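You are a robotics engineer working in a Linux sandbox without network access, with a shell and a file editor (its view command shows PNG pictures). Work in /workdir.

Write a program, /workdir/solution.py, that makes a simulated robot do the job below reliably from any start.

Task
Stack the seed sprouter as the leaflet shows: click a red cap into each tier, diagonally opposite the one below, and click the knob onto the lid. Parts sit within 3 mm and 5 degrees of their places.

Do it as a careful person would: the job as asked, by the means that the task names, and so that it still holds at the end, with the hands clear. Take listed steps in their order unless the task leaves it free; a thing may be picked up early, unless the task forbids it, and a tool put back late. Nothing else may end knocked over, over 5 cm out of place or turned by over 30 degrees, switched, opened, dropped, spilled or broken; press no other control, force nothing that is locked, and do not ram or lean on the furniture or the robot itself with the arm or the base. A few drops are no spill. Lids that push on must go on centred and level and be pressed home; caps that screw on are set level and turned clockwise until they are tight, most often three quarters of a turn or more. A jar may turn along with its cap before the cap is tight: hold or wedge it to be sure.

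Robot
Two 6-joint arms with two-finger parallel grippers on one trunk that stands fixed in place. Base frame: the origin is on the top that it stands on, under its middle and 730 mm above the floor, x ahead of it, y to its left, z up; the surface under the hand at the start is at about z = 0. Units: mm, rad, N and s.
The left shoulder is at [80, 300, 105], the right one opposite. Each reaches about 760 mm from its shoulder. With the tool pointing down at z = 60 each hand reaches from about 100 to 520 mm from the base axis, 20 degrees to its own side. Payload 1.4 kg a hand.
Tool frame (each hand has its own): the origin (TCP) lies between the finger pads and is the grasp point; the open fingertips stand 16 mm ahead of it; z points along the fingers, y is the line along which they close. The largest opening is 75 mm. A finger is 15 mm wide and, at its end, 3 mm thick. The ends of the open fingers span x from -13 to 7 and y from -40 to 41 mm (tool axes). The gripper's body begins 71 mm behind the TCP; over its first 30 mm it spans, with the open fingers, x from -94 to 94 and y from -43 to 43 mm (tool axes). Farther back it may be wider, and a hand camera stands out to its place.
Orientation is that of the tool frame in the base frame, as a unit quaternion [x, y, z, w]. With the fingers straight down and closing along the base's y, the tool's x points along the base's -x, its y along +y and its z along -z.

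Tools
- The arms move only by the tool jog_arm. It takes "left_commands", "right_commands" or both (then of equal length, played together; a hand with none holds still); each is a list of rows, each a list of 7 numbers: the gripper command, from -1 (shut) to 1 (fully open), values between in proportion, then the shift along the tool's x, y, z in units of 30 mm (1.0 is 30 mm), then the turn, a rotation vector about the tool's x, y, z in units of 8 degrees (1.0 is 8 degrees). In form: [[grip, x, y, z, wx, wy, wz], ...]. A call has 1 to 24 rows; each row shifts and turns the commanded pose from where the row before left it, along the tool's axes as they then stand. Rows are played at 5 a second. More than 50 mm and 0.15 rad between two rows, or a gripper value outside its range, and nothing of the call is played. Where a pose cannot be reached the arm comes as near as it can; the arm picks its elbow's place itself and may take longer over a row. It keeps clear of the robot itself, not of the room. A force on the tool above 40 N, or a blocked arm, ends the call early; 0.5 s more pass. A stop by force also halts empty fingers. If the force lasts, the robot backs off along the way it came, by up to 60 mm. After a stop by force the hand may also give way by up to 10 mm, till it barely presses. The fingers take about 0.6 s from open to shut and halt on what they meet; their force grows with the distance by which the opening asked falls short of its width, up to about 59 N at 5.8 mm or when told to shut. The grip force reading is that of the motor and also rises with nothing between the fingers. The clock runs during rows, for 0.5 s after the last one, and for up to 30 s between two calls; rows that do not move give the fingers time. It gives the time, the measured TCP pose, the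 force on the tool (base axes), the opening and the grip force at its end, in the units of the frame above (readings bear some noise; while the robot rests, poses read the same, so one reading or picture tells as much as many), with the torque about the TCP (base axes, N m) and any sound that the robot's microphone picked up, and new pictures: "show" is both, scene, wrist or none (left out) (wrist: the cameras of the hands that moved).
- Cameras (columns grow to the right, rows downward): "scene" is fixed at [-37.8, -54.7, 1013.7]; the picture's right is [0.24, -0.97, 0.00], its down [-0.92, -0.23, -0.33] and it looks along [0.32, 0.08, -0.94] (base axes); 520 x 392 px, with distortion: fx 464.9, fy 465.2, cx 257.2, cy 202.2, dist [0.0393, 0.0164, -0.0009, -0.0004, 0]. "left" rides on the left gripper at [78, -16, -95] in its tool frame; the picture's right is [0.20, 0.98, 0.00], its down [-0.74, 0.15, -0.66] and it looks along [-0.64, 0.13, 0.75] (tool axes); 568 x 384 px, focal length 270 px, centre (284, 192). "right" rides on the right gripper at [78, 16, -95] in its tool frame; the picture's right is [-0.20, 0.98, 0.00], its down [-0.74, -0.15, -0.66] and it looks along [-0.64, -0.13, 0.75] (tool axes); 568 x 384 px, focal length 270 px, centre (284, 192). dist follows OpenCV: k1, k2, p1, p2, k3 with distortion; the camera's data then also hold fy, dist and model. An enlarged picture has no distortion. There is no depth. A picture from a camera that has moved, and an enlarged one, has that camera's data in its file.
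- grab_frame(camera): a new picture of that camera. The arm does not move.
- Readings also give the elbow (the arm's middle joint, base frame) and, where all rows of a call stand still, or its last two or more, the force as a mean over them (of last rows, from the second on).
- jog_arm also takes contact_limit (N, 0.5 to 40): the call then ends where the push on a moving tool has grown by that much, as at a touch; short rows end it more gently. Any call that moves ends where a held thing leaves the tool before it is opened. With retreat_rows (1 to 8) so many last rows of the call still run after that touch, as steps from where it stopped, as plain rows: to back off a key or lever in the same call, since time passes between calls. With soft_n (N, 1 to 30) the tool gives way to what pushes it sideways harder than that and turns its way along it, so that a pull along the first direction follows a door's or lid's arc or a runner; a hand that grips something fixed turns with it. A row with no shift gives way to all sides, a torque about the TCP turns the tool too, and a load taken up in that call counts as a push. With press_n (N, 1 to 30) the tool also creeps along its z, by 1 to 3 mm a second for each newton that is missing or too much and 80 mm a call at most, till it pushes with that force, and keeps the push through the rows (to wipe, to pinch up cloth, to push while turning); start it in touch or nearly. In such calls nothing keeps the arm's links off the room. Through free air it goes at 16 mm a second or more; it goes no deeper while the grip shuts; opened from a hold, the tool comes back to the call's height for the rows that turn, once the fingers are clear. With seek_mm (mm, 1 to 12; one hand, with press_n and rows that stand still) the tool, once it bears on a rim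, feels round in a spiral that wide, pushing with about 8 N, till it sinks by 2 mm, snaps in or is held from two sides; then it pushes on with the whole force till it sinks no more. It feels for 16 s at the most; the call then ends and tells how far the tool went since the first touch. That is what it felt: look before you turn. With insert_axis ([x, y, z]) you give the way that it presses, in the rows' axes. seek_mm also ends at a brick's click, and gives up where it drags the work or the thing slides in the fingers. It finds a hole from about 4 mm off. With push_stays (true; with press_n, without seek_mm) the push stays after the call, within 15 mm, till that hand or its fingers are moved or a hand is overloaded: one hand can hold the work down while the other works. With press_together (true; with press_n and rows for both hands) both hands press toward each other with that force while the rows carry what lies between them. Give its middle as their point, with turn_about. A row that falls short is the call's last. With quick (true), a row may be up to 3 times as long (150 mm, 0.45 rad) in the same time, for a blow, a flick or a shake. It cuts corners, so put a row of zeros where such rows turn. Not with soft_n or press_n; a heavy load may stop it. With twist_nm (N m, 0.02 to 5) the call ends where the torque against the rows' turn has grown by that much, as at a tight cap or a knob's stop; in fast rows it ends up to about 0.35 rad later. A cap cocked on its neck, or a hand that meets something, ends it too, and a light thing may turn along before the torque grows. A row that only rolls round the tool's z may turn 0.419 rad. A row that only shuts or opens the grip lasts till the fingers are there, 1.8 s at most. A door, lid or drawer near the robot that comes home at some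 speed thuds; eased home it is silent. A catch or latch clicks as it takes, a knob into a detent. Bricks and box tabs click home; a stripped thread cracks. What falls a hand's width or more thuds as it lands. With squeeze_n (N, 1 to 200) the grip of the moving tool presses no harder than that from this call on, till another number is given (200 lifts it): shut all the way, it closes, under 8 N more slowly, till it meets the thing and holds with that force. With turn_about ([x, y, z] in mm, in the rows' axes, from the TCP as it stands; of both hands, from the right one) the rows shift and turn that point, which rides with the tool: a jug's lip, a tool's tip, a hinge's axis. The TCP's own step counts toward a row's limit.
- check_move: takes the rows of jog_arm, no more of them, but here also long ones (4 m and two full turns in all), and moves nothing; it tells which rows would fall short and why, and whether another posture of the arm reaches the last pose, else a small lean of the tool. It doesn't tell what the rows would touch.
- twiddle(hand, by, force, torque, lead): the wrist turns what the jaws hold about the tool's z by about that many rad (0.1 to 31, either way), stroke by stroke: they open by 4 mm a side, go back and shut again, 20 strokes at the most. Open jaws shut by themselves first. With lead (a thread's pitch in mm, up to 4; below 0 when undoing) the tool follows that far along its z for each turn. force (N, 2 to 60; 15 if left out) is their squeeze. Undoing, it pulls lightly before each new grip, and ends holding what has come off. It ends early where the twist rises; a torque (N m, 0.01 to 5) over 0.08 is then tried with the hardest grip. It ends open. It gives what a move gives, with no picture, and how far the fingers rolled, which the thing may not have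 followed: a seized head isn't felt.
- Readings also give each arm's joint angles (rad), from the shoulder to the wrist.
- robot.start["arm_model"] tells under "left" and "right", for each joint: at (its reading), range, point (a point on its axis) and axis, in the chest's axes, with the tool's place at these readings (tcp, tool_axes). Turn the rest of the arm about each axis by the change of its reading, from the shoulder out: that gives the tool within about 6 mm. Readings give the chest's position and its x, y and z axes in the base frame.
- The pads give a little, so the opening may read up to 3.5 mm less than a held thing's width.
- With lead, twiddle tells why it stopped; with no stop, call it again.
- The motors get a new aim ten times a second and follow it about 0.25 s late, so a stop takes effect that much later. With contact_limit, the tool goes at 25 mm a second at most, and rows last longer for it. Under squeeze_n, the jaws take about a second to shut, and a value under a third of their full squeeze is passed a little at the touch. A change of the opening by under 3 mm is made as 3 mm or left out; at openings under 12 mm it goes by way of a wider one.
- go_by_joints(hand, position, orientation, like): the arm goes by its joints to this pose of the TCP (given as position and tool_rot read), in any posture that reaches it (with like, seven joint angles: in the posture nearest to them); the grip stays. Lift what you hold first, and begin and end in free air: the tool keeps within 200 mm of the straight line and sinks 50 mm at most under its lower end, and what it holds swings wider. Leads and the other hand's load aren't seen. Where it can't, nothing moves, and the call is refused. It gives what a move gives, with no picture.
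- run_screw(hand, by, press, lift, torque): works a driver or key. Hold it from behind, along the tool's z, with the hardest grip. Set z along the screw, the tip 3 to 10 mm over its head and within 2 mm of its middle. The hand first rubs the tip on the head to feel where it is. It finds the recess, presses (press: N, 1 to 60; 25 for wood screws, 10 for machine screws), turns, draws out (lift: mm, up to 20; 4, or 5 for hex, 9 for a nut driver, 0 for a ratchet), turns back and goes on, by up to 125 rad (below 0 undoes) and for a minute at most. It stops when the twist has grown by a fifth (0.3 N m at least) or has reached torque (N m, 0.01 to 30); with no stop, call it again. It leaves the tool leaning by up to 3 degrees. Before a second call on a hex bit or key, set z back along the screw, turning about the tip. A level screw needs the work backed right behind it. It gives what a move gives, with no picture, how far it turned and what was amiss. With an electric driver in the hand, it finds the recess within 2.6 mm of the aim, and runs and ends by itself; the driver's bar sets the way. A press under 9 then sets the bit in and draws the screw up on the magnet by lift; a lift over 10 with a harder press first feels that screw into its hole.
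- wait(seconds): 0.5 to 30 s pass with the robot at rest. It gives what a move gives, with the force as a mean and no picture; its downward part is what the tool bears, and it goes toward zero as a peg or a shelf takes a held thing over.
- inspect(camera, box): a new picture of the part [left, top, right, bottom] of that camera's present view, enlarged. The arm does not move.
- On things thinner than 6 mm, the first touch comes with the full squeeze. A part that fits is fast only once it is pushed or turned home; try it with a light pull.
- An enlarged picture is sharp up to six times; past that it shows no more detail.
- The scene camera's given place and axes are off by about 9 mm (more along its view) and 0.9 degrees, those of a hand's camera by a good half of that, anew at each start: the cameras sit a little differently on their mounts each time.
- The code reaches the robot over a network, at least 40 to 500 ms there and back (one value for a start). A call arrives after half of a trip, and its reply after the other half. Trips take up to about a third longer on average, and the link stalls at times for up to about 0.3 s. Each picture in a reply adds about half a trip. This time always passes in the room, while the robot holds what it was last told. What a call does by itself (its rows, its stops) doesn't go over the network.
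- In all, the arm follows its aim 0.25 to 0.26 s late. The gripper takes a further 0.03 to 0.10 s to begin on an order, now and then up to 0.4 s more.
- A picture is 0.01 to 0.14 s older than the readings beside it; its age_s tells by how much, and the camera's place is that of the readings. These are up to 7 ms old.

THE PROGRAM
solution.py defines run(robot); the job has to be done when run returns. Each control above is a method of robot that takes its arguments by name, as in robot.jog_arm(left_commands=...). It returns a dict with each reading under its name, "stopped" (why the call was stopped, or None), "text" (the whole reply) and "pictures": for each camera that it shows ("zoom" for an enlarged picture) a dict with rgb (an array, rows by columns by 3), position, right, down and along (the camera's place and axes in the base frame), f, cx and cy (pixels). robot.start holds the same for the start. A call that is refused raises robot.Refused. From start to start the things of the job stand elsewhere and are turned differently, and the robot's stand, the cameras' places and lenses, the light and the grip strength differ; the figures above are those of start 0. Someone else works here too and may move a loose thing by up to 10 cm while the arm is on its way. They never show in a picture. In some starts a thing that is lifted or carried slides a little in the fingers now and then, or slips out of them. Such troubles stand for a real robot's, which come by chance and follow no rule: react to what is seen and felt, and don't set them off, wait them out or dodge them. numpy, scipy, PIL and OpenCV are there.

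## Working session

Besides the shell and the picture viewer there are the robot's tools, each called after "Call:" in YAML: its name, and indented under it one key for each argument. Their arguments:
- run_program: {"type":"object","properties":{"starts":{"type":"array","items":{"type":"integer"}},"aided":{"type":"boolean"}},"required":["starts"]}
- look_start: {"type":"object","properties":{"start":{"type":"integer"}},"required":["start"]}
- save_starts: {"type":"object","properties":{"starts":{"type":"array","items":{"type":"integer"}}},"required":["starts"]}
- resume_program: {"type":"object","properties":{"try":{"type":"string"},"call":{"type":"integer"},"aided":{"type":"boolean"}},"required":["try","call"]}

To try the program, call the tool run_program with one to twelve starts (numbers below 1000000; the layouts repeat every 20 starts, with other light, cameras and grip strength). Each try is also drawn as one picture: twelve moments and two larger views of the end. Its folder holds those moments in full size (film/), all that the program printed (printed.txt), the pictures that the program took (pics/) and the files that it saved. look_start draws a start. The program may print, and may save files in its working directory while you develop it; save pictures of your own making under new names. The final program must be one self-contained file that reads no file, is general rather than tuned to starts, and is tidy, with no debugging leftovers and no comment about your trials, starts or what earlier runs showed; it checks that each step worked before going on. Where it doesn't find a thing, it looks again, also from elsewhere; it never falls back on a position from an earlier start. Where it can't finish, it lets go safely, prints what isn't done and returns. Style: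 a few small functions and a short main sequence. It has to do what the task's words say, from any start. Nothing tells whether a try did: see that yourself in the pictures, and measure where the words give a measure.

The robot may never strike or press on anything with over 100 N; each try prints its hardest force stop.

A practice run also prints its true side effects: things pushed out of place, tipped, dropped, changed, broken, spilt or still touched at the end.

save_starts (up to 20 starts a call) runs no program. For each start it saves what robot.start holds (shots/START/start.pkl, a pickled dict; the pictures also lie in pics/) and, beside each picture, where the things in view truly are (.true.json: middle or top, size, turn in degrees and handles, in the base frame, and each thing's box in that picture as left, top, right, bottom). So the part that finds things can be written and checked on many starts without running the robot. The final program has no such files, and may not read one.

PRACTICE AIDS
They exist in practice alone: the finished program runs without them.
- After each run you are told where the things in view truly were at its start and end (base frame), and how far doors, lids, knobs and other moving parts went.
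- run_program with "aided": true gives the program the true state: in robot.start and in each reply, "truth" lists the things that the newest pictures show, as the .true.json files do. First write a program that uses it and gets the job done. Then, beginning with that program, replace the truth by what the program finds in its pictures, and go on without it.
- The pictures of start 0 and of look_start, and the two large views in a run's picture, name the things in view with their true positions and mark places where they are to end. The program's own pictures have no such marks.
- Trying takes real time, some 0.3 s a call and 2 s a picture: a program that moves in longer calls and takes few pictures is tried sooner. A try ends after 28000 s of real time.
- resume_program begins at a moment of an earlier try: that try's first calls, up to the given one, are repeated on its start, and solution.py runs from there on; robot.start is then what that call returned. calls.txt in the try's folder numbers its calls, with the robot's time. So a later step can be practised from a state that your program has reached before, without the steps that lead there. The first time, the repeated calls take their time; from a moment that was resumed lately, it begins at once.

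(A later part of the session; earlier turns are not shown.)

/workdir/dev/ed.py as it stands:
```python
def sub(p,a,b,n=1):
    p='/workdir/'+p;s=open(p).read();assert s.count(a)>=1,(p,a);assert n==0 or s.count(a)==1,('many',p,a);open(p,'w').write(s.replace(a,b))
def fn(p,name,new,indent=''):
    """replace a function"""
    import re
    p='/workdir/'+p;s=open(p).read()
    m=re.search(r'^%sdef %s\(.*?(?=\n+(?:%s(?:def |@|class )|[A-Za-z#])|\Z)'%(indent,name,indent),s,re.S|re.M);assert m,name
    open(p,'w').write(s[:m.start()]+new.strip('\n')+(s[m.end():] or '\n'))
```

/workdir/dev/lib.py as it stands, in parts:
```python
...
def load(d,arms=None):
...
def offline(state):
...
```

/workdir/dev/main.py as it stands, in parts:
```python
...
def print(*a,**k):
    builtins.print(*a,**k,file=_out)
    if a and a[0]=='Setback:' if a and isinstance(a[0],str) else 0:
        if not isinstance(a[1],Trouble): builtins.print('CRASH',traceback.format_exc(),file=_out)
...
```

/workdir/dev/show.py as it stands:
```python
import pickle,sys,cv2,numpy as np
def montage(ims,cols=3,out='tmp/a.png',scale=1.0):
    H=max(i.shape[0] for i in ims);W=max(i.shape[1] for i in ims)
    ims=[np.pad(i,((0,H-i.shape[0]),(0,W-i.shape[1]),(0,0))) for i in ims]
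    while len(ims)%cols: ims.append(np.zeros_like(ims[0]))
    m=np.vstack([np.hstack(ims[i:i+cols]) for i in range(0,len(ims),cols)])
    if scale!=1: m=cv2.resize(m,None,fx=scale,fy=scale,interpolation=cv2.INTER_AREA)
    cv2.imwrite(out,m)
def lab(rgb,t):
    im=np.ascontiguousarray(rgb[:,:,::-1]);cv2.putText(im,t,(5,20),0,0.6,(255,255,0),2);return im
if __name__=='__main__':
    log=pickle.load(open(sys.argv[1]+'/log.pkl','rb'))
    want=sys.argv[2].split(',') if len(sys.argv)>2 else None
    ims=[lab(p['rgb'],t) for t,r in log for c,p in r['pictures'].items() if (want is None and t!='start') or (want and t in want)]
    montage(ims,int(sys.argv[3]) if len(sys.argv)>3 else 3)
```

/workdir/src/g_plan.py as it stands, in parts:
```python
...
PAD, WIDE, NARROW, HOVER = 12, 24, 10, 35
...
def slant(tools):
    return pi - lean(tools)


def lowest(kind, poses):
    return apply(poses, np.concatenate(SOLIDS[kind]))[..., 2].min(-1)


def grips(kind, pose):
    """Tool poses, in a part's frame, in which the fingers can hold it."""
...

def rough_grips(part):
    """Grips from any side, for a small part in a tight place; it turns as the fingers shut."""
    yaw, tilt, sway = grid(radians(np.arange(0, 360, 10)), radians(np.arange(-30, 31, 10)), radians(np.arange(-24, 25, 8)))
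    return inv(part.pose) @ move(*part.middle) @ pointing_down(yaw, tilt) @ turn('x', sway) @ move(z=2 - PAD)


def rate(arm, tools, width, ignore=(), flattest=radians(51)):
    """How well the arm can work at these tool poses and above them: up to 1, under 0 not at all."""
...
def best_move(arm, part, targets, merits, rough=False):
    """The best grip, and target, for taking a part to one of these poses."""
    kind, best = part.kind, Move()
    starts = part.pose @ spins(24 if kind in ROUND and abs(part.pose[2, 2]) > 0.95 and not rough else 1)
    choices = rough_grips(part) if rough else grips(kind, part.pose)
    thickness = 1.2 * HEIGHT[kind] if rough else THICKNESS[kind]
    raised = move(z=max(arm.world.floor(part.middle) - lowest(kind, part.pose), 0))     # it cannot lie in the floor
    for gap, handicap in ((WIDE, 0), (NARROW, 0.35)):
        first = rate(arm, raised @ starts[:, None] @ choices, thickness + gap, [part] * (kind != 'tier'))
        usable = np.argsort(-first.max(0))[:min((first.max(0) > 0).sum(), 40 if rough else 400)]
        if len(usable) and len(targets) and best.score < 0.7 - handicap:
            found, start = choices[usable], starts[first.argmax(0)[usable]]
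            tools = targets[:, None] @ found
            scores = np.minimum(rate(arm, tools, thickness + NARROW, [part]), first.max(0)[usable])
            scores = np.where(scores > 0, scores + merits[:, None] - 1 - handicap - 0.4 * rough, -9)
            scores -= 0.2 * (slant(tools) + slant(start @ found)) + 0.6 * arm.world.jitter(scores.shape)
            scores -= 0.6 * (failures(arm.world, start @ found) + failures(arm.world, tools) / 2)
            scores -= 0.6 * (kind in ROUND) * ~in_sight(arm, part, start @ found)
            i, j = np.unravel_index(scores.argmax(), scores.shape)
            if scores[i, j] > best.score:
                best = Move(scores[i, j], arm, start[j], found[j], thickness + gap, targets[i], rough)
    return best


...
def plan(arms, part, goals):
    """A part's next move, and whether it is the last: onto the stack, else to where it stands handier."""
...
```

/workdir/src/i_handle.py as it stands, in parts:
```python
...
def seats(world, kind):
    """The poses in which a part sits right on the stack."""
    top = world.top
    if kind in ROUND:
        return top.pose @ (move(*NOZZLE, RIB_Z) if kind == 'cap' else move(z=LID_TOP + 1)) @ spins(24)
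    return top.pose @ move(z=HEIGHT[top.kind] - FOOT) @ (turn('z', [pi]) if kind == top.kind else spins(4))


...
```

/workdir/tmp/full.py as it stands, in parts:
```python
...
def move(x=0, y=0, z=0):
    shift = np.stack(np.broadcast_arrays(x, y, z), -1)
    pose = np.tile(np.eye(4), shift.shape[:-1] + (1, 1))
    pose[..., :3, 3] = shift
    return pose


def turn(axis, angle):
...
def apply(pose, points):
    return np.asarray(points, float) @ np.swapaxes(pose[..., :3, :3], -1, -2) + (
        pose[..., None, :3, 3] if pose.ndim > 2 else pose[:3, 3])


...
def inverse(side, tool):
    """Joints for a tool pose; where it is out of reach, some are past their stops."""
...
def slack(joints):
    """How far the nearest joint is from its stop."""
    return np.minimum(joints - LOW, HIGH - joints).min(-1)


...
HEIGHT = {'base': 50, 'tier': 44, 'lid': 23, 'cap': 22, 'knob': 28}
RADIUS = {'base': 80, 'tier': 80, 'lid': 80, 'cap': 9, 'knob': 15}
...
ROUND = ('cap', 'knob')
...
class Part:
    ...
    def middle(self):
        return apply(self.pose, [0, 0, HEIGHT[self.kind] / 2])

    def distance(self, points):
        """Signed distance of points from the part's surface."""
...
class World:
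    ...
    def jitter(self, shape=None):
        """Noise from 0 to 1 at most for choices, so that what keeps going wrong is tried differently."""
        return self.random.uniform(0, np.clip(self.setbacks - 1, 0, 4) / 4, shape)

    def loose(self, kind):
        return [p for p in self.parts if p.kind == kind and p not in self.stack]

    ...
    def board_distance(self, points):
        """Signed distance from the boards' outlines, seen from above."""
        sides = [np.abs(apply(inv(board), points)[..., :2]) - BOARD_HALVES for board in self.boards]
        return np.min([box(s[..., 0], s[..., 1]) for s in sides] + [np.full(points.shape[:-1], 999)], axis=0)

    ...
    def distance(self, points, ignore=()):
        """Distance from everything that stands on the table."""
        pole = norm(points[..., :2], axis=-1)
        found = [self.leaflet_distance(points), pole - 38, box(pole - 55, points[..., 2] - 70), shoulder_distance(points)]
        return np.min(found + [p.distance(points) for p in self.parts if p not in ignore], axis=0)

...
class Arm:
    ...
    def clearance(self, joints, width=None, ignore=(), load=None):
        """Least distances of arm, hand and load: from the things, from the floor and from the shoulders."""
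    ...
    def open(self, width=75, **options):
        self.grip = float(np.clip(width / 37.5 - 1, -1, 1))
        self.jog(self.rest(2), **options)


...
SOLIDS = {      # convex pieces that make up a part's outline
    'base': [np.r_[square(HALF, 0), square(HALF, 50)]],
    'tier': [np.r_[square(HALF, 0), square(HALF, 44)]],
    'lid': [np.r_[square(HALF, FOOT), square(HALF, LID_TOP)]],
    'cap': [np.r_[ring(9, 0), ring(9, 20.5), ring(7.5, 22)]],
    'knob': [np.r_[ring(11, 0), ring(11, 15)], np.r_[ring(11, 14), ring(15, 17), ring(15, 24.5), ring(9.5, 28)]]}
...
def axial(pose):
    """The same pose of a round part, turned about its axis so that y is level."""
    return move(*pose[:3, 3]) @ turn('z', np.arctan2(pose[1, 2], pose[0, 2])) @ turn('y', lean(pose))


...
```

```bash
cd /workdir; cat > tmp/t_cov.py <<'E'
exec(open('/workdir/dev/lib.py').read())
import time
rng=np.random.default_rng(int(sys.argv[1]));bad=0;n=0;t0=time.time()
runs=sorted(glob.glob('runs/038_start*'))
while time.time()-t0<400:
    r=rng.choice(runs);st=rng.choice(['s1','s3','s5','s7'])
    if not os.path.exists(r+'/%s.pkl'%st): continue
    world,arms=offline(r+'/%s.pkl'%st);world.setbacks=0
    kind='knob' if st=='s7' else 'cap'
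    p=world.loose(kind)[0]
    for _ in range(1000):
        q=p.middle+np.r_[rng.uniform(-100,100,2),0]
        d=world.board_distance(q[None])[0]
        R=RADIUS[kind]
        if R+1<d<R+16 and world.distance(np.array([[q[0],q[1],12]]),[p])[0]>R+2: break
    else: continue
    lying=rng.random()<0.8 and kind=='cap'
    pose=turn('z',rng.uniform(0,7))@turn('y',pi/2*lying)@move(z=-HEIGHT[kind]/2)
    pose=move(q[0],q[1],-lowest(kind,pose)+rng.uniform(-5,3))@pose
    if world.board_distance(apply(pose,np.concatenate(SOLIDS[kind]))).min()<0: continue
    p.pose=axial(pose)
    how,last=plan(arms,p,seats(world,kind));n+=1
    if how.arm is None:
        bad+=1;print('NONE',r,st,p.middle,'d %.1f'%d,lying,'yaw %.0f'%np.degrees(np.arctan2(pose[1,2],pose[0,2])),'near %.1f'%world.distance(p.middle[None],[p])[0],flush=True)
print(bad,n)
E
(python tmp/t_cov.py 1 > tmp/cov1.txt &  python tmp/t_cov.py 2 > tmp/cov2.txt; wait); cat tmp/cov1.txt tmp/cov2.txt
```

```text
NONE runs/038_start95 s1 [162.92 342.77   5.93] d 14.0 True yaw 40 near 66.9
NONE runs/038_start93 s1 [165.72 252.99   4.27] d 15.7 True yaw 14 near 32.2
NONE runs/038_start107 s5 [126.41 238.17   4.77] d 19.2 True yaw -28 near 30.4
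NONE runs/038_start99 s5 [109.94 351.77   6.97] d 20.1 True yaw 97 near 13.9
NONE runs/038_start98 s5 [138.68 268.2    9.17] d 17.4 True yaw 12 near 42.7
NONE runs/038_start95 s1 [162.72 330.07   4.64] d 14.9 True yaw 21 near 65.0
NONE runs/038_start99 s5 [111.06 350.4    6.19] d 19.0 True yaw 52 near 15.1
NONE runs/038_start92 s5 [ 170.45 -305.24    8.54] d 14.1 True yaw -173 near 68.6
NONE runs/038_start94 s3 [179.08 317.45   7.38] d 15.9 True yaw 18 near 78.4
9 264
NONE runs/038_start92 s3 [ 176.16 -337.15    5.19] d 10.9 True yaw 91 near 80.0
NONE runs/038_start107 s1 [124.38 234.99   4.93] d 16.0 True yaw -140 near 28.4
NONE runs/038_start99 s5 [107.72 325.76  11.34] d 23.6 False yaw 0 near 11.7
NONE runs/038_start98 s1 [128.58 274.19   5.35] d 22.8 True yaw -39 near 31.3
NONE runs/038_start91 s1 [133.35 239.6    4.63] d 14.6 True yaw -81 near 37.3
NONE runs/038_start94 s1 [178.44 275.44   6.44] d 16.6 True yaw 23 near 33.2
NONE runs/038_start99 s1 [110.74 358.08  10.37] d 18.9 True yaw 167 near 14.7
NONE runs/038_start99 s5 [115.01 343.57  11.15] d 15.4 True yaw 25 near 19.0
8 254
```

```bash
cd /workdir; cat > tmp/t_d.py <<'E'
exec(open('/workdir/dev/lib.py').read())
P=[]
for f in sorted(glob.glob('runs/0[23]*_start*/s0.pkl')):
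    try: S=pickle.load(open(f,'rb'))
    except Exception: continue
    for d in S['parts']:
        if d['kind'] in ROUND:
            m=apply(d['pose'],[0,0,11]);P.append((np.hypot(m[0]-60,abs(m[1])-300),m.round(),f.split('/')[1]))
P.sort(key=lambda t:t[0])
print(len(P))
for p in P[:14]: print('%.0f'%p[0],p[1],p[2])
for p in P[-5:]: print('%.0f'%p[0],p[1],p[2])
cases=[('95','s1',[162.92,342.77],40),('93','s1',[165.72,252.99],14),('92','s5',[170.45,-305.24],-173),('94','s3',[179.08,317.45],18),('92','s3',[176.16,-337.15],91),('94','s1',[178.44,275.44],23),('98','s5',[138.68,268.2],12)]
for r,st,q,yaw in cases:
    world,arms=offline('runs/038_start%s/%s.pkl'%(r,st));world.setbacks=0
    p=world.loose('cap')[0];p.pose=axial(move(*q,9)@turn('z',radians(yaw))@turn('y',pi/2)@move(z=-11))
    arm=arms[0] if q[1]>0 else arms[1]
    print(r,q,yaw)
    for rough in (False,True):
        ch=rough_grips(p) if rough else grips('cap',p.pose)
        tools=p.pose@ch
        w=(1.2*22 if rough else 18)
        for gap in (10,):
            j=inverse(arm.side,np.stack([tools,move(z=HOVER)@tools]))
            ok=(slack(j-arm.offset).min(0)>0.03)&(slant(tools)<radians(51))
            if not ok.any(): print('  ',rough,'unreachable');continue
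            th,fl,sh=arm.clearance(j[:,ok],w+gap,[p])
            g=th.min(0)>0
            print('  ',rough,gap,len(tools),ok.sum(),g.sum(),np.sort(fl[0][g])[-5:], (rate(arm,tools,w+gap,[p])>0).sum())
E
python tmp/t_d.py
```

```text
212
93 [ 150. -323.    9.] 038_start92
93 [ 150. -325.   10.] 029_start72
93 [ 150. -325.   10.] 028_start72
94 [ 150. -326.   10.] 030_start52
101 [ 147. -350.   10.] 026_start65
101 [ 148. -350.   10.] 033_start85
105 [140. 232.  23.] 030_start58
106 [140. 230.  23.] 029_start78
106 [140. 230.  25.] 038_start98
116 [173. 325.  10.] 023_start42
116 [174. 324.   9.] 028_start62
119 [176. 328.   9.] 033_start82
120 [ 154. -374.   10.] 038_start94
120 [ 155. -374.   10.] 028_start74
433 [ 460. -466.   24.] 033_start81
441 [ 435. -532.   23.] 033_start89
441 [ 436. -531.   25.] 026_start69
441 [ 435. -533.   24.] 030_start49
2082 [-2000.     0.    11.] 028_start72
95 [162.92, 342.77] 40
   False 10 52 33 8 [-10.9   -4.91  -3.94  -3.86  -3.69] 0
   True 10 1764 1310 442 [-2.87 -2.87 -2.87 -2.79 -2.42] 0
93 [165.72, 252.99] 14
   False 10 52 37 0 [] 0
   True 10 1764 1304 55 [-2.87 -2.87 -2.79 -2.79 -2.41] 0
92 [170.45, -305.24] -173
   False 10 52 25 2 [-25.75 -18.33] 0
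   True 10 1764 1296 431 [-3.01 -3.01 -2.87 -2.87 -2.79] 0
94 [179.08, 317.45] 18
   False 10 52 23 7 [-10.9   -4.91  -3.94  -2.97  -2.  ] 0
   True 10 1764 1305 546 [-2.79 -2.41 -2.41 -2.38 -2.  ] 0
92 [176.16, -337.15] 91
   False 10 52 40 22 [-5.51 -5.49 -5.3  -5.17 -5.1 ] 0
   True 10 1764 1311 579 [-2.79 -2.79 -2.79 -2.41 -2.41] 0
94 [178.44, 275.44] 23
   False 10 52 37 0 [] 0
   True 10 1764 1305 41 [-2.87 -2.87 -2.79 -2.79 -2.41] 0
98 [138.68, 268.2] 12
   False 10 52 36 6 [-15.75  -8.33  -2.91  -2.89  -2.86] 0
   True 10 1764 1302 113 [-3.6  -3.6  -3.23 -2.79 -2.79] 0
```

```bash
cd /workdir; cat > tmp/e1.py <<'E'
exec(open('/workdir/dev/ed.py').read())
sub('src/g_plan.py',"def rough_grips(part):","def rough_grips(part, depth):")
sub('src/g_plan.py',"@ move(z=2 - PAD)","@ move(z=depth - PAD)")
sub('src/g_plan.py',"rough_grips(part) if rough","rough_grips(part, 2 - 4.5 * arm.world.jitter()) if rough")
E
python tmp/e1.py; cat > tmp/t_cov.py <<'E'
exec(open('/workdir/dev/lib.py').read())
import time
rng=np.random.default_rng(int(sys.argv[1]));bad=0;n=0;t0=time.time()
runs=sorted(glob.glob('runs/038_start*'))
while time.time()-t0<450:
    r=rng.choice(runs);st=rng.choice(['s1','s3','s5','s7'])
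    if not os.path.exists(r+'/%s.pkl'%st): continue
    world,arms=offline(r+'/%s.pkl'%st);world.setbacks=0
    kind='knob' if st=='s7' else 'cap'
    p=world.loose(kind)[0]
    for _ in range(1000):
        q=np.r_[rng.uniform(130,220),rng.uniform(200,400)*rng.choice([-1,1]),0]
        d=world.board_distance(q[None])[0]
        R=RADIUS[kind]
        if R+1<d<R+40 and world.distance(np.array([[q[0],q[1],12]]),[p])[0]>R+10 and np.hypot(q[0]-60,abs(q[1])-300)>85: break
    else: continue
    lying=rng.random()<0.8 and kind=='cap'
    pose=turn('z',rng.uniform(0,7))@turn('y',pi/2*lying)@move(z=-HEIGHT[kind]/2)
    pose=move(q[0],q[1],-lowest(kind,pose)+rng.uniform(-5,3))@pose
    if world.board_distance(apply(pose,np.concatenate(SOLIDS[kind]))).min()<0: continue
    p.pose=axial(pose);n+=1
    for k in range(12):
        world.setbacks=k
        how,last=plan(arms,p,seats(world,kind))
        if how.arm: break
    if k:
        bad+=how.arm is None;print('NONE' if how.arm is None else 'ok after %d'%k,kind,r,st,p.middle,'d %.1f'%d,lying,'yaw %.0f'%np.degrees(np.arctan2(pose[1,2],pose[0,2])),'near %.1f'%world.distance(p.middle[None],[p])[0],flush=True)
print(bad,n)
E
(python tmp/t_cov.py 1 > tmp/cov1.txt &  python tmp/t_cov.py 2 > tmp/cov2.txt; wait); cat tmp/cov1.txt tmp/cov2.txt
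```

```text
ok after 4 cap runs/038_start92 s1 [144.62 339.23  10.31] d 18.9 True yaw -127 near 32.7
0 224
ok after 2 cap runs/038_start96 s5 [173.4  331.83   7.61] d 15.6 True yaw 124 near 75.8
ok after 5 cap runs/038_start95 s1 [ 190.79 -287.71    5.58] d 13.2 True yaw -60 near 26.5
ok after 5 cap runs/038_start96 s1 [148.14 270.52   4.93] d 40.9 True yaw 164 near 20.8
ok after 3 cap runs/038_start99 s3 [ 148.37 -325.2    10.48] d 13.6 True yaw 177 near 49.9
0 178
```

```bash
cd /workdir; grep -n -B12 -A6 "Setback" runs/038_start92/out.txt | cut -c1-170; echo; echo ------; grep -n -B8 -A8 "Setback" runs/038_start94/out.txt | cut -c1-170
```

```text
39-  [279 #74] examine cap True [250.6 474.    7.7] lean 15 yaw -72 ([292.0, 459.0, 11.0], -38.0, 0, [0.0, 22.0])
40-PLAN cap right 0.20 lean 90  w 42 from [ 149.9 -322.9    9.2] to [ 305. -355.   19.] tilts -22 -22
41-PLAN cap left 0.84 lean 90  w 42 from [394.6 257.1  18.1] to [380. 245.  19.] tilts 22 22
42-PLAN cap left 0.96 lean 5  w 42 from [250.6 474.    7.7] to [245.  470.    0.8] tilts -3 7
43-  [283 #75] confirm cap share 0.76 [ -0.4 -10.4  -5.3  -1.7  -6.7  -0. ] w 42.1
44-  [309] lower cap rest -7.8 [-0.   0.6] ([284.0, 461.0, 13.0], 38.0, 4, [1.0, 24.0])
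45-  [318 #77] examine cap True [240.6 473.2   8.7] lean 1 yaw 114 ([284.0, 461.0, 11.0], 40.0, 0, [0.0, 22.0])
46-PLAN cap right 0.20 lean 90  w 42 from [ 149.9 -322.9    9.2] to [ 305. -355.   19.] tilts -22 -22
47-PLAN cap left 0.84 lean 90  w 42 from [394.6 257.1  18.1] to [380. 245.  19.] tilts 22 22
48-PLAN cap left 1.00 last  w 42 from [240.6 473.2   8.7] to [223.1  22.7  49.8] tilts 1 0
49-  [321 #78] confirm cap share 1.00 [-0.3 -4.1  1.3  0.1  0.3 -0.3] w 42.0
50-  [call 334 jog_arm says: stopped in row 4 (left hand): the held thing left the tool; the commanded pose is now the measured one ]
51:Setback: the left arm stopped on its way: stopped in row 4 (left hand): the held thing left the tool; the commanded pose is now the measured one
52-  [341 #80] examine cap True [244.9 447.9   4.9] lean 103 yaw 27 ([275.0, 436.0, 9.0], 108.0, 90, [-2.0, 20.0])
53-PLAN cap right 0.20 lean 90  w 42 from [ 149.9 -322.9    9.2] to [ 305. -355.   19.] tilts -22 -22
54-PLAN cap left 0.84 lean 90  w 42 from [394.6 257.1  18.1] to [380. 245.  19.] tilts 22 22
55-PLAN cap left -0.30 lean 90 rough w 50.4 from [244.9 447.9   4.9] to [245. 470.   9.] tilts 0 -8
56-  [345 #81] confirm cap share 0.28 0.00 0.00 0.13 0.78 [-9.  -4.4  2.4  9.8 -2.  -0. ] w 50.3
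57:Setback: the cap has moved
58-PLAN cap right 0.20 lean 90  w 42 from [ 149.9 -322.9    9.2] to [ 320. -310.   19.] tilts -22 -22
59-PLAN cap left 0.83 lean 90  w 42 from [394.6 257.1  18.1] to [380. 245.  19.] tilts 22 22
60-PLAN cap left -0.05 lean 100 rough w 50.4 from [235.1 445.2   7.7] to [245.  470.   12.4] tilts -30 -32
61-  [350 #82] confirm cap share 1.00 [ -3.4  -0.7  -0.1  -4.2 -10.    0.6] w 50.3
62:Setback: the left hand does not get to its place
63-PLAN cap right 0.18 lean 90  w 42 from [ 149.9 -322.9    9.2] to [ 305. -355.   19.] tilts -22 -22
64-PLAN cap left 0.80 lean 90  w 42 from [394.6 257.1  18.1] to [380. 245.  19.] tilts 22 22
65-PLAN cap left 0.20 lean 90 rough w 50.4 from [231.8 443.7   9.5] to [395. 110.   9.] tilts 0 1
66-  [376 #83] confirm cap share 1.00 [ 0.8  1.2 -0.6  0.  -1.   0. ] w 50.3
67-  [400] lower cap rest 1.3 [ 0.7 -0.1] ([410.0, 98.0, 9.0], 52.0, 89, [-2.0, 20.0])
68-  [410 #85] examine cap True [391.7 114.3   9.7] lean 95 yaw -31 ([410.0, 98.0, 9.0], 56.0, 90, [-3.0, 21.0])
--
85-PLAN tier left 0.97 last  w 27 from [387.4 369.6  30.5] to [228.9 -21.3  82.6] tilts 0 0
86-PLAN tier left 0.97 last  w 27 from [215.1 260.9  32.5] to [228.9 -21.3  82.6] tilts -0 0
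87-  [496 #92] confirm tier share 0.88 [ 0.8 -0.7  0.8 -0.2  0.6 -0.2] w 28.7
88-  [500 #93] confirm tier share 0.93 [ 1.3  3.1 -0.6  0.2 -0.5  0.3] w 28.7
89-  [511 #94] check_hold tier share 0.82 [ 0.5  1.8  0.3 -0.8  0.2  0.2] w 2.8
90-  [526] lower tier rest 0.6 [-0.1  0.7] ([243.0, -30.0, 103.0], -126.0, 1, [80.0, 126.0])
91-  [532 #95] leave tier share 0.94 [ 1.8 -0.7 -1.7  0.2 -1.   0.2] w 14.7
92-state s3.pkl at call 532
93-===== cap 4
94-PLAN cap right 0.20 lean 90  w 42 from [ 149.9 -322.9    9.2] to [ 305. -355.   19.] tilts -22 -22
95-PLAN cap left 0.84 lean 90  w 42 from [394.6 257.1  18.1] to [380. 245.  19.] tilts 22 22
96-  [536 #96] confirm cap share 0.99 0.99 0.99 0.99 0.00 0.99 None w 41.7
97:Setback: the cap is not where it was
98-  [542 #98] examine cap True [398.2 255.2  19.5] lean 90 yaw 33 ([429.0, 237.0, 19.0], -60.0, 90, [8.0, 30.0])
99-PLAN cap right 0.20 lean 90  w 42 from [ 149.9 -322.9    9.2] to [ 305. -355.   19.] tilts -22 -22
100-PLAN cap left 0.63 lean 5  w 42 from [398.2 255.2  19.5] to [395.   35.    0.8] tilts 50 -35
101-  [546 #99] confirm cap share 0.83 [-0.8  0.5  1.7 -0.  -0.1  0. ] w 41.7
102-  [566] lower cap rest 1.2 [ 0.6 -0.7] ([417.0, 18.0, 12.0], 63.0, 5, [0.0, 24.0])
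103-  [575 #101] examine cap True [399.7  37.2  12.3] lean 4 yaw 64 ([418.0, 18.0, 11.0], 63.0, 0, [0.0, 22.0])
--
105-PLAN cap right 0.74 last  w 42 from [399.7  37.2  12.3] to [239.8 -60.5  87.2] tilts 12 16
106-  [581 #102] confirm cap share 1.00 [ 5.1  3.9  0.8  0.6 -2.   0.2] w 41.7
107-  [595 #103] check_hold cap share 1.00 [ 0.   0.4  2.7  0.3 -0.4 -0.1] w 17.1
108-  [596 #104] confirm tier share 0.83 [ 0.3  4.9 -0.1 -0.2  0.6 -0.4] w 17.1
109-  [610] lower cap rest -0.8 [0.7 0.2] ([249.0, -69.0, 96.0], 55.0, 2, [85.0, 108.0])
110-    snap at 14 F [-0.3  0.9 12. ] moved [-0.8 -0.3 -1.7] slack 0.51
111-state s4.pkl at call 619
112-===== tier 5
113-PLAN tier left 0.86 last  w 27 from [387.4 369.6  30.5] to [231.8 -16.9 119.2] tilts 11 10
114-  [625 #105] confirm tier share 0.79 [-1.6 -5.6  0.1  0.5 -0.3  0.1] w 26.9
115-  [629 #106] confirm tier share 0.79 [-3.   2.1  0.3  0.1  0.6  0.3] w 26.9
116-  [call 642 jog_arm says: stopped in row 7 (left hand): the held thing left the tool; the commanded pose is now the measured one ]
117:Setback: the left arm stopped on its way: stopped in row 7 (left hand): the held thing left the tool; the commanded pose is now the measured one
118-  [647 #107] look tier share 1.02 [ 7.1 30.4  5.  -0.2  0.2 -2.5] w 0.0
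119-  [647 #107] examine tier True [377.3 301.6  32. ] lean 0 yaw -2 ([410.0, 283.0, 32.0], -5.0, 0, [10.0, 54.0])
120-PLAN tier left 0.86 last  w 27 from [377.3 301.6  32. ] to [230.2 -22.5 119.3] tilts 20 20
121-  [651 #108] confirm tier share 0.88 [ 0.7 -1.4  1.7  0.9 -0.7  0.1] w 26.9
122-  [655 #109] confirm tier share 0.00 None w 26.9
123:Setback: the tier is not where it was
124-  [659 #110] look tier share 0.69 [11.2 34.7 -0.5 -0.5 -0.3  0.6] w 0.0
125-  [659 #110] examine tier True [388.4 336.4  31.6] lean 1 yaw -1 ([425.0, 335.0, 32.0], -4.0, 0, [10.0, 54.0])
126-PLAN tier left 0.52 last  w 27 from [388.4 336.4  31.6] to [230.9 -24.  121. ] tilts 21 20
127-  [663 #111] confirm tier share 0.88 [-0.3  0.  -0.3  0.7 -0.6 -0. ] w 26.9
128-  [667 #112] confirm tier share 0.88 [-1.8 15.9 -0.5  0.   0.3  0.1] w 26.9
129:Setback: the tier has moved
130-PLAN tier left 0.99 lean 0  w 27 from [386.7 352.3  31.1] to [380. 350.  10.] tilts -1 0
131-  [673 #113] confirm tier share 0.90 [ 2.9  1.6 -0.1  0.3 -0.   0.2] w 26.9
132-  [697] lower tier rest -3.3 [0.2 0.4] ([416.0, 331.0, 32.0], -3.0, 0, [10.0, 54.0])
133-  [704 #114] look tier share 0.96 [ 0.6 -2.7  4.4 -0.2  0.1  0.4] w 0.0
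134-  [704 #114] examine tier True [380.9 347.9  32.1] lean 0 yaw 0 ([416.0, 331.0, 32.0], -3.0, 0, [10.0, 54.0])
135-PLAN tier left 0.49 last  w 27 from [380.9 347.9  32.1] to [230.6 -23.9 120.7] tilts -10 -10
136-  [707 #115] confirm tier share 0.79 [-1.6  1.  -1.3  0.6 -0.2 -0.1] w 26.9
137-  [711 #116] confirm tier share 0.89 [-1.3  2.5 -0.6  0.1  0.2  0.3] w 26.9
138-  [727 #117] check_hold tier share 0.87 [ 0.3  0.6  1.3  0.3 -0.1  0.3] w 2.8
139-  [739] lower tier rest 1.0 [-0.8  0.5] ([243.0, -30.0, 102.0], -126.0, 0, [80.0, 124.0])
140-  [745 #118] leave tier share 0.92 [ 0.4 -0.2 -1.5 -0.5  0.3  0.1] w 14.7
141-state s5.pkl at call 745
142-===== cap 6
143-PLAN cap right 0.20 lean 90  w 42 from [ 149.9 -322.9    9.2] to [ 305. -355.   19.] tilts -22 -22
144-  [750 #119] confirm cap share 0.92 [ 0.4  1.2  2.1 -0.9 -0.4 -0.1] w 42.0
145-  [call 759 jog_arm says: stopped in row 10 (right hand): the held thing left the tool; the commanded pose is now the measured one ]
146:Setback: the right arm stopped on its way: stopped in row 10 (right hand): the held thing left the tool; the commanded pose is now the measured one
147-  [766 #121] examine cap True [ 300.4 -343.7   18.9] lean 96 yaw -108 ([295.0, -360.0, 19.0], 162.0, 90, [8.0, 30.0])
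148-PLAN cap right 0.16 lean 19  w 42 from [ 300.4 -343.7   18.9] to [395.  -40.    2.9] tilts -28 49
149-  [769 #122] confirm cap share 1.00 [-1.3 -2.4  1.1 -2.5 -4.9  0.2] w 41.8
150-  [794] lower cap rest 2.7 [1.7 1.7] ([409.0, -58.0, 13.0], -158.0, 18, [-1.0, 27.0])
151-  [803 #124] examine cap True [393.  -40.5  12. ] lean 0 yaw 119 ([402.0, -63.0, 11.0], -157.0, 0, [0.0, 22.0])
152-PLAN cap left 0.94 last  w 42 from [393.  -40.5  12. ] to [220.4  16.1 123.6] tilts 8 8
153-  [809 #125] confirm cap share 1.00 [ -3.1 -12.    4.2   0.2  -1.5   0. ] w 41.7
154:Setback: the cap has moved
155-PLAN cap left 0.78 last  w 42 from [390.1 -52.3  16.2] to [220.4  16.1 123.6] tilts 7 8
156-  [815 #126] confirm cap share 1.00 [ 2.7 -0.1  1.  -0.1 -0.3 -0.3] w 41.7
157-  [836 #127] check_hold cap share 1.00 [ 0.7 -0.4 -0.3 -0.2 -0.1  0.2] w 17.1
158-  [837 #128] confirm tier share 0.75 [ 0.4 -0.4  1.9 -0.6  0.4 -0. ] w 17.1
159-  [845] lower cap rest 12.3 [-0.2 -0. ] ([235.0, 8.0, 147.0], 141.0, 1, [136.0, 158.0])
160-  [874] rub True [-1.7 -0.7 -5.3] ([237.0, 10.0, 142.0], 141.0, 1, [130.0, 153.0]) ([243.0, -29.0, 139.0], 54.0, 0, [117.0, 161.0])

------
36-PLAN cap left 0.61 lean 5  w 42 from [366.4 391.7  18.8] to [320.   95.    0.8] tilts -37 47
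37-  [250 #70] confirm cap share 1.00 [-1.8  0.7  2.5 -0.2  0.4  0. ] w 41.9
38-  [273] lower cap rest 0.3 [ 2.8 -0.4] ([324.0, 98.0, 12.0], -160.0, 4, [0.0, 23.0])
39-  [282 #72] examine cap True [323.2  95.1  11.4] lean 1 yaw 25 ([323.0, 98.0, 11.0], -161.0, 0, [0.0, 22.0])
40-PLAN cap left -0.20 lean 12  w 42 from [167.  363.7  11. ] to [305.  365.   11.9] tilts 34 -44
41-PLAN cap right 0.47 lean 90  w 42 from [ 154.4 -374.    10.4] to [ 245. -475.    9.] tilts 6 6
42-PLAN cap right 0.97 last  w 42 from [323.2  95.1  11.4] to [279.5 -24.8  51.3] tilts -4 -4
43-  [288 #73] confirm cap share 0.00 0.00 0.00 0.00 0.00 0.00 None w 42.2
44:Setback: the cap is not where it was
45-  [296 #75] examine cap False [323.2  95.1  11.4] lean 1 yaw 130 ([242.0, 91.0, 11.0], -161.0, 0, [0.0, 22.0])
46-  [302 #78] examine cap True [238.6  89.9  14.8] lean 4 yaw -152 ([242.0, 91.0, 11.0], -161.0, 0, [0.0, 22.0])
47-PLAN cap left -0.20 lean 12  w 42 from [167.  363.7  11. ] to [305.  365.   11.9] tilts 34 -44
48-PLAN cap right 0.47 lean 90  w 42 from [ 154.4 -374.    10.4] to [ 245. -475.    9.] tilts 6 6
49-PLAN cap left 0.81 last  w 42 from [238.6  89.9  14.8] to [279.5 -24.8  51.3] tilts -8 -12
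50-  [305 #79] confirm cap share 0.96 [ 1.  -1.2 -1.4  0.8 -3.7  0.5] w 42.2
51-  [318 #80] check_hold cap share 0.62 0.63 0.67 0.98 [ -0.3  -1.   -7.4   2.  -11.3   0.1] w 17.1
52-  [319 #81] confirm tier share 0.48 [ 0.  -1.   0.1 -0.7  0.2 -0.3] w 17.1
53-  [332] lower cap rest 5.5 [-0.5  0. ] ([284.0, -21.0, 72.0], 13.0, 9, [59.0, 84.0])
54:Setback: the cap does not click
55-  [367] lower cap rest -6.7 [ 0.1 -1. ] ([316.0, 69.0, 13.0], 150.0, 11, [0.0, 25.0])
56-  [377 #83] examine cap True [316.   65.1  12.3] lean 1 yaw -75 ([318.0, 68.0, 11.0], 150.0, 0, [0.0, 22.0])
57-PLAN cap left -0.21 lean 12  w 42 from [167.  363.7  11. ] to [350.  365.   11.9] tilts 34 -44
58-PLAN cap right 0.46 lean 90  w 42 from [ 154.4 -374.    10.4] to [ 245. -475.    9.] tilts 6 6
59-PLAN cap right 0.74 last  w 42 from [316.   65.1  12.3] to [279.6 -26.   51.4] tilts 13 12
60-  [383 #84] confirm cap share 1.00 [0.  2.7 2.5 0.2 0.4 0.1] w 42.2
61-  [393 #85] check_hold cap share 1.00 [-0.4 -0.9 -0.3 -0.   0.2 -0. ] w 16.7
62-  [394 #86] confirm tier share 0.74 [ 0.2  3.6 -1.4  0.3  0.4  1.3] w 16.7
```

```bash
cd /workdir; cat src/d_vision.py
```

```text
# ---------------------------------------------------------------- measuring parts in a picture

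FRAME, FOCAL, TABLE_GREEN = np.array([568, 384]), 270.3, np.array([0.84, 1, 0.84])
RIB_Z, RIB_PITCH, RIB_END, GAP_END, GAP_ROWS, NOZZLE_TOP = 5, 8, 48, 16, (24, 32), 20
HOLES = np.array([[r * np.cos(a), r * np.sin(a), LID_TOP] for r in (30.2, 42.2) for a in np.arange(12) * pi / 6])


def ring(radius, z):
    angle = np.linspace(0, 2 * pi, 48, endpoint=False) + pi / 48
    return np.c_[radius * np.cos(angle), radius * np.sin(angle), np.full(48, z)]


def square(half, z):
    points = ring(CORNER, z)
    points[:, :2] += np.sign(points[:, :2]) * (half - CORNER)
    return points


SOLIDS = {      # convex pieces that make up a part's outline
    'base': [np.r_[square(HALF, 0), square(HALF, 50)]],
    'tier': [np.r_[square(HALF, 0), square(HALF, 44)]],
    'lid': [np.r_[square(HALF, FOOT), square(HALF, LID_TOP)]],
    'cap': [np.r_[ring(9, 0), ring(9, 20.5), ring(7.5, 22)]],
    'knob': [np.r_[ring(11, 0), ring(11, 15)], np.r_[ring(11, 14), ring(15, 17), ring(15, 24.5), ring(9.5, 28)]]}


def blur(image, sigma):
    return cv2.GaussianBlur(image, (0, 0), sigma)


class View:
    """A picture of a hand camera. Poses that are fitted to it are in the camera's frame."""

    def __init__(self, arm, picture):
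        self.arm, self.read, self.width, self.held = arm, arm.read.copy(), arm.width, arm.held
        self.raw, self.f, self.centre = picture['rgb'], picture['f'], np.array([picture['cx'], picture['cy']])

    @property
    def camera(self):
        return forward(self.arm.side, self.read + self.arm.offset) @ self.arm.mount

    @property
    def rgb(self):
        return self.raw.astype(np.float32) * self.arm.balance

    def pixels(self, points):
        return self.centre + self.f * points[..., :2] / np.maximum(points[..., 2:], 1)

    def ground(self, pixels, z):
        """Where these pixels' rays meet the level z."""
        camera, flat = self.camera, (np.asarray(pixels) - self.centre) / self.f
        rays = np.concatenate([flat, np.ones_like(flat[..., :1])], -1) @ camera[:3, :3].T
        return camera[:3, 3] + rays * (z - camera[2, 3]) / np.minimum(rays[..., 2:], -0.05)

    def sample(self, image, pixels):
        at = (pixels - 0.5).astype(np.float32)
        return cv2.remap(image, at[..., 0], at[..., 1], cv2.INTER_LINEAR, borderValue=[np.nan] * 3)

    def rectify(self, image, plane, half, step):
        x, y = np.meshgrid(*[np.arange(-half, half + step / 2, step)] * 2)
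        return self.sample(image, self.pixels(apply(plane, np.stack([x, y, 0 * x], -1))))

    def cover(self, pieces):
        """Mask of convex pieces, given in the camera's frame."""
        mask = np.zeros(self.raw.shape[:2], np.uint8)
        for points in pieces:
            hull = cv2.convexHull(np.clip(self.pixels(points) - 0.5, -4000, 4000).astype(np.float32))
            cv2.fillConvexPoly(mask, np.rint(hull * 8).astype(np.int32), 1, shift=3)
        return mask > 0

    def hand(self):
        """Mask of the gripper."""
        levels = [(16.5, -6, 1.5), (4, -15, 3.5), (-8, -29, 6.5), (-31, -58, 17), (-44, -94, 25), (-71, -94, 25)]
        pieces = [np.array([[x, side * (self.width / 2 + y), z] for z, far, thick in pair
                            for x in (far, 8) for y in (-0.7, thick + 1)])
                  for side in (-1, 1) for pair in zip(levels, levels[1:])]
        pieces.append(np.stack(grid([-94, 9], [-52, 52], [-56, -80]), -1))
        return self.cover([apply(inv(self.arm.mount), piece) for piece in pieces])

    def masked(self, image):
        return np.where(self.hand(), np.float32(np.nan), image.astype(np.float32))

    def brightness(self):
        return self.masked(self.rgb @ np.float32([0.1, 0.3, 0.6]))

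    def colour(self, name):
        """Mask of the pixels that have this thing's colour."""
        rgb = blur(self.rgb, 0.7)
        hue, fullness, value = cv2.split(cv2.cvtColor(rgb, cv2.COLOR_RGB2HSV))
        if name == 'cap':
            return (rgb @ np.float32([0.68, -2, 1]) > 6) | ((np.abs(hue - 177) > 169) & (fullness > 0.22) & (value > 60))
        if name in ('base', 'lid'):
            return (hue > 32) & (hue < 62) & (fullness > 0.27) & (value > 60)
        if name == 'table':
            return (hue > 70) & (hue < 160) & (fullness > 0.1) & (value > 35)
        if name == 'board':
            return (hue > 13) & (hue < 32) & (fullness > 0.2) & (value > 35)
        return (fullness < 0.2) & (rgb @ np.float32([0.5, -0.91, 0.5]) > 0) & (value > (135 if name == 'paper' else 75))


def solve(view, pose, points, pixels, normals, scale, prior=None):
    """Fit a pose so that model points fall on lines seen in the picture; gives the misses in mm too."""
    for _ in range(3):
        seen = apply(pose, points)
        miss = ((view.pixels(seen) - pixels) * normals).sum(1) * seen[:, 2] / view.f
        push = np.c_[normals, -(normals * seen[:, :2]).sum(1) / seen[:, 2]] @ pose[:3, :3]
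        slope = np.c_[push, np.cross(points, push)]
        weighted = slope.T / (1 + (miss / scale) ** 2) ** 2
        matrix, vector = weighted @ slope + np.diag([0.03] * 3 + [0.1] * 3), weighted @ miss
        if prior is not None:
            matrix += np.diag(prior[1])
            vector -= prior[1] * untwist(inv(pose) @ prior[0])
        pose = pose @ twist(-np.linalg.solve(matrix, vector))
    return pose, miss


def peaks(response, offsets):
    """Place and height of each row's peak."""
    response = np.nan_to_num(response, nan=-1e3)
    at = np.clip(response.argmax(1), 1, len(offsets) - 2)
    a, b, c = (response[np.arange(len(at)), at + i] for i in (-1, 0, 1))
    fine = np.clip(0.5 * (a - c) / np.minimum(a - 2 * b + c, -1e-9), -1, 1)
    return offsets[at] + fine * (offsets[1] - offsets[0]), np.where((b >= a) & (b >= c) & (a + c > -900), b, 0)


def rib_profiles(view, image, pose, points, across, reach, sideways):
    offsets = np.arange(-reach - 3, reach + 3.01, 0.2)
    line = points[:, None] + offsets[:, None] * across
    along = np.array([across[1], across[0], 0])
    mean = np.mean([view.sample(image, view.pixels(apply(pose, line + s * along))) for s in sideways], 0)
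    return ndimage.gaussian_filter1d(mean, 2.5, axis=1), offsets[15:-15]


def ridges(view, image, pose, points, reach):
    """Offsets and strengths of the ribs near these points of a tier."""
    light, offsets = rib_profiles(view, image, pose, points, np.array([0, 1, 0]), reach, (-2, -1, 0, 1, 2))
    before, after = light[:, 5:-25], light[:, 25:-5]
    return peaks(light[:, 15:-15] - 0.5 * (before + after) - 0.3 * np.abs(before - after), offsets)


def rib_marks(view, image, pose, reach):
    """Points of the ribs and of their ends, the pixels where they show, and the directions across."""
    rows = np.arange(-RIB_END, RIB_END + 1, RIB_PITCH)
    x, y = grid(np.arange(-44, 45, 8), rows)
    points = np.c_[x, y, 0 * x + RIB_Z][~((x > GAP_END) & np.isin(y, GAP_ROWS))]
    sets = [(points, np.array([0, 1, 0]), *ridges(view, image, pose, points, reach))]
    for way, ends in ((-1, 0 * rows - RIB_END), (1, np.where(np.isin(rows, GAP_ROWS), GAP_END, RIB_END))):
        points, across = np.c_[ends, rows, 0 * rows + RIB_Z], np.array([way, 0, 0])
        (on, offsets), (off, _) = (rib_profiles(view, image, pose, points, across, reach, s)
                                   for s in ((-0.4, 0, 0.4), (-2.5, 2.5)))
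        sets.append((points, across, *peaks(-6 * np.gradient(on - off, axis=1)[:, 15:-15], offsets)))
    marks = []
    for points, across, offset, strength in sets:
        found = (points + offset[:, None] * across)[strength > 5]
        pixels = view.pixels(apply(pose, found))
        along = view.pixels(apply(pose, found + 0.1 * across[[1, 0, 2]])) - pixels
        marks.append((points[strength > 5], pixels, along[:, ::-1] * [-1, 1] / norm(along, axis=1, keepdims=True)))
    return [np.concatenate(m) for m in zip(*marks)]


def bores(view, image, pose, half):
    """How clearly a nozzle's dark bore shows in its light ring, on a grid of 0.5 mm round a pose."""
    flat = blur(view.rectify(image, pose @ move(z=NOZZLE_TOP), half, 0.5), 1)
    rim = np.min([np.roll(flat, shift, (0, 1)) for shift in np.rint(ring(7.4, 0)[::6, :2]).astype(int)], 0)
    return blur(np.nan_to_num(rim - flat).clip(0, None), 1)


def nozzle_marks(view, image, pose, reach):
    """The nozzle's bore, if it shows near its place; it counts as several marks."""
    centre = pose @ move(*NOZZLE)
    seen = bores(view, image, centre, reach + 4)[8:-8, 8:-8]
    spot = np.array(ndimage.center_of_mass(np.maximum(seen - seen.max() / 2, 1e-9)))[::-1] / 2 - reach
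    count = 6 * (seen.max() > 8)
    return (np.tile([*NOZZLE, NOZZLE_TOP], (2 * count, 1)),
            np.tile(view.pixels(apply(centre, [*spot, NOZZLE_TOP])), (2 * count, 1)), np.tile(np.eye(2), (count, 1)))


def rib_grid_shift(view, image, pose):
    """The ribs repeat: the shift and the half turn that explain their pattern and the nozzle or its cap best."""
    x, y = grid(np.arange(-73, 74, 2), np.arange(-80, 81, RIB_PITCH))
    points = np.c_[x, y, 0 * x + RIB_Z]
    strength = ridges(view, image, pose, points, 0.8)[1]
    visible = ~np.isnan(view.sample(image, view.pixels(apply(pose, points))[None])[0])
    evidence = visible * np.clip(strength / max(np.percentile(strength[visible], 80), 5) - 0.4, -0.3, 0.3)
    along, across, half = grid(np.arange(-20, 21, 2), np.arange(-24, 25, RIB_PITCH), (0, pi))
    changes = move(along, across) @ turn('z', half)
    u, v, _ = np.moveaxis(np.rint(apply(inv(changes), points)), -1, 0)
    ribs = (np.abs(v) <= RIB_END) & (u > -RIB_END) & (u < np.where(np.isin(v, GAP_ROWS), GAP_END, RIB_END))
    red = np.nan_to_num(view.rectify(np.float32(view.colour('cap') & (not view.held)), pose @ move(z=26), 60, 0.5))
    landmark = np.maximum(ndimage.maximum_filter(bores(view, image, pose, 60), 7).clip(0, 24), 48 * blur(red, 10) - 24)
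    columns, rows = np.rint(2 * (changes @ move(*NOZZLE))[:, :2, 3] + 120).astype(int).T
    return changes[(ribs @ evidence + landmark[rows, columns] - half - 0.05 * np.hypot(along, across)).argmax()]


def fit_tier(view, pose, image):
    """A tier's pose from its ribs and its nozzle, and the share of them that fit."""
    for stage, (reach, scale) in enumerate(((3, 1.5), (2.5, 1), (2, 0.5), (3, 1), (2, 0.5), (1.2, 0.3), (1, 0.2))):
        marks = rib_marks(view, image, pose, reach)
        if len(marks[0]) < 30:
            return pose, 0
        if stage > 2:
            marks = [np.r_[m, n] for m, n in zip(marks, nozzle_marks(view, image, pose, 3))]
        pose, miss = solve(view, pose, *marks, scale)
        if stage == 2:
            pose = pose @ rib_grid_shift(view, image, pose)
    ends = (marks[0][:, 0] % RIB_PITCH == 0) | (marks[0][:, 2] > RIB_Z)
    return pose, (np.abs(miss) < 0.3).sum() / 180 * ((np.abs(miss[ends]) < 0.6).sum() > 6)


def align_ribs(view, image, pose, span=30):
    """Slide, lift and turn a rough pose until the rib pattern lines up."""
    x, y = np.meshgrid(*[np.arange(-56, 57)] * 2)
    pattern = (np.exp(-((y + 4) % RIB_PITCH - 4) ** 2 / 2.4) * (np.abs(x) < RIB_END) * (np.abs(y) < 52)).astype(np.float32)
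    best = (-1, pose)
    for lift, angle in zip(*grid(np.linspace(-0.7, 0.7, 5) * span, radians((-4, 0, 4)))):
        plane = pose @ move(z=RIB_Z + lift) @ turn('z', angle)
        flat = view.rectify(image, plane, 56 + span, 1)
        flat = np.nan_to_num(flat - blur(np.nan_to_num(flat, nan=120), 3)).clip(-12, 12)
        _, score, _, at = cv2.minMaxLoc(cv2.matchTemplate(flat, pattern - blur(pattern, 3), cv2.TM_CCORR))
        if score > best[0]:
            best = (score, plane @ move(at[0] - span, at[1] - span, -RIB_Z))
    return best[1]


def outline(view, pose, kind):
    """Model points along a part's silhouette, their pixels and the outward directions."""
    pieces = [(points, view.pixels(apply(pose, points)).astype(np.float32)) for points in SOLIDS[kind]]
    hulls = [cv2.convexHull(pixels, returnPoints=False).ravel() for _, pixels in pieces]
    found = []
    for i, ((points, pixels), hull) in enumerate(zip(pieces, hulls)):
        hull = np.r_[hull, hull[0]]
        edges = np.diff(pixels[hull], axis=0)
        length = np.r_[0, np.cumsum(norm(edges, axis=1) + 1e-6)]
        at = (np.arange(120) + 0.5) / 120 * length[-1]
        spaced = np.stack([np.interp(at, length, c) for c in points[hull].T], -1)
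        edge = edges[np.searchsorted(length, at) - 1]
        seen = view.pixels(apply(pose, spaced))
        others = [p[h] for j, ((_, p), h) in enumerate(zip(pieces, hulls)) if j != i]
        keep = [all(cv2.pointPolygonTest(o, tuple(p), True) < -1 for o in others) for p in seen]
        found.append((spaced[keep], seen[keep], (edge[:, ::-1] * [1, -1] / norm(edge, axis=1, keepdims=True))[keep]))
    return [np.concatenate(f) for f in zip(*found)]


def edge_marks(view, mask, rgb, pose, kind, reach, settled):
    """Where the part's colour ends near its silhouette, sharpened on the picture's own edge.

    Once the pose has settled, a plain edge counts where the colour tells nothing."""
    points, pixels, normals = outline(view, pose, kind)
    blurred = max(2.5, 1.3 * view.f / max(pose[2, 3], 50))
    offsets = np.arange(-reach - blurred - 5, reach + blurred + 5, 0.5)
    line = pixels[:, None] + offsets[:, None] * normals[:, None]
    drop = -ndimage.gaussian_filter1d(view.sample(mask, line), 3, axis=1, order=1, truncate=2.5) * 7.5
    offset, strength = peaks(drop * (1 - 0.3 * np.abs(offsets) / offsets[-1]), offsets)
    coloured, visible = strength > 0.45, np.isfinite(drop.sum(1))
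    change = norm(ndimage.gaussian_filter1d(view.sample(rgb, line), 1.5, axis=1, order=1), axis=-1)
    beyond = np.abs(offsets - coloured[:, None] * (offset[:, None] + 0.3 * blurred)) / blurred
    offset, sharp = peaks(change * np.clip(2.5 - 2 * beyond, 0, 1), offsets)
    good = np.where(coloured, sharp > 0, settled & visible & (sharp > 2))
    return points[good], (pixels + offset[:, None] * normals)[good], normals[good], max(visible.sum(), 0.3 * len(points))


def hole_marks(view, pose, reach=4):
    """The lid's holes that show near their places, as two marks each."""
    x, y = grid(*[np.linspace(-reach, reach, 21)] * 2)
    pixels = view.pixels(apply(pose, HOLES[:, None] + np.c_[x, y, 0 * x]))
    red = view.sample(view.masked(blur(view.rgb[..., 0], 0.6)), pixels)
    dark = np.nan_to_num(1 - red / (np.median(red, 1, keepdims=True) + 1))
    weight = np.maximum(dark - dark.max(1, keepdims=True) / 2, 0)
    good = (dark.max(1) > 0.05) & (weight[:, np.hypot(x, y) > reach].max(1) == 0)
    centres = (weight[good, :, None] * pixels[good]).sum(1) / weight[good].sum(1, keepdims=True)
    return np.repeat(HOLES[good], 2, 0), np.repeat(centres, 2, 0), np.tile(np.eye(2), (good.sum(), 1))


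def fit_outline(view, pose, kind, reach):
    """An opaque part's pose from its silhouette, and the share of that which fits; a lid's holes count too."""
    mask, rgb = view.masked(view.colour(kind)), view.rgb
    per_mm, prior = view.f / max(pose[2, 3], 50), (pose, np.repeat([0.01, 100], 3))
    for stage, span in enumerate((reach, reach, reach / 2, reach / 2, 1.5, 1, 0.6)):
        *marks, count = edge_marks(view, mask, rgb, pose, kind, max(2, span * per_mm), stage > 3)
        edges = len(marks[0])
        if kind == 'lid' and span <= 4:
            marks = [np.r_[m, h] for m, h in zip(marks, hole_marks(view, pose))]
        if len(marks[0]) < 20:
            return pose, 0
        pose, miss = solve(view, pose, *marks, max(span / 2, 0.5 / per_mm), prior)
    fits = np.abs(miss) < max(0.35, 0.8 / per_mm)
    share = min(fits[:edges].sum() / count, 1)
    return pose, (share + min(fits[edges:].sum() / 32, 1)) / 2 if kind == 'lid' else share


def fit(view, part, pose, reach=4):
    """Refine a part's pose (in the camera's frame) that is right to within reach."""
    if part.kind != 'tier':
        return fit_outline(view, pose, part.kind, reach)
    image = view.brightness()
    return fit_tier(view, align_ribs(view, image, pose, reach + 2) if reach > 4 else pose, image)


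def axial(pose):
    """The same pose of a round part, turned about its axis so that y is level."""
    return move(*pose[:3, 3]) @ turn('z', np.arctan2(pose[1, 2], pose[0, 2])) @ turn('y', lean(pose))


def open_end(view, pose):
    """Whether the end face that a cap shows agrees with the pose (1) or not (-1); 0 if none shows well.

    The open end has a bore that is darker than the rim all the way round."""
    facing = pose[:3, 2] @ pose[:3, 3] / norm(pose[:3, 3])
    faces = pose @ move(*grid(*[np.linspace(-2, 2, 9)] * 2), HEIGHT['cap'] * (facing < 0))
    red = view.masked(blur(view.rgb[..., 0], 1))
    bore, rim = (view.sample(red, view.pixels(apply(faces, ring(radius, 0)))) for radius in (3.4, 5.6))
    if abs(facing) < 0.45 or np.isnan(rim + bore).mean(1).max() > 0.5:
        return 0
    return np.sign(facing * (np.nanpercentile(rim / (bore + 1), 25, axis=1).max() - 1.14))


AXES = (lambda yaw, tilt: turn('z', yaw) @ turn('y', tilt))(*grid(radians(np.arange(0, 360, 8)), radians(np.arange(0, 181, 7.5))))


def match_axes(view, kind, place, mask):
    """For each direction of a round part's axis: how badly its silhouette fits a patch, and its pose."""
    ways, camera = ring(1, 0)[::2, :2], view.camera
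    poses = move(*place) @ AXES @ move(z=-HEIGHT[kind] / 2)
    middle = view.pixels(apply(inv(camera), place))
    seen = ((np.argwhere(mask)[:, ::-1] + 0.5 - middle) @ ways.T).max(0)
    model = ((view.pixels(apply(inv(camera) @ poses, np.concatenate(SOLIDS[kind])[::2])) - middle) @ ways.T).max(1)
    terms = np.concatenate([np.broadcast_to(ways, model.shape + (2,)), model[..., None]], -1)
    factors = np.linalg.pinv(terms) @ seen
    misses = (terms @ factors[..., None])[..., 0] - seen
    rays = np.c_[(middle + factors[:, :2] - view.centre) / view.f, np.ones(len(AXES))]
    poses[:, :3, 3] += apply(camera, rays * apply(inv(camera), place)[2] / factors[:, 2:]) - place
    return misses.std(1) / seen.mean(), poses
```

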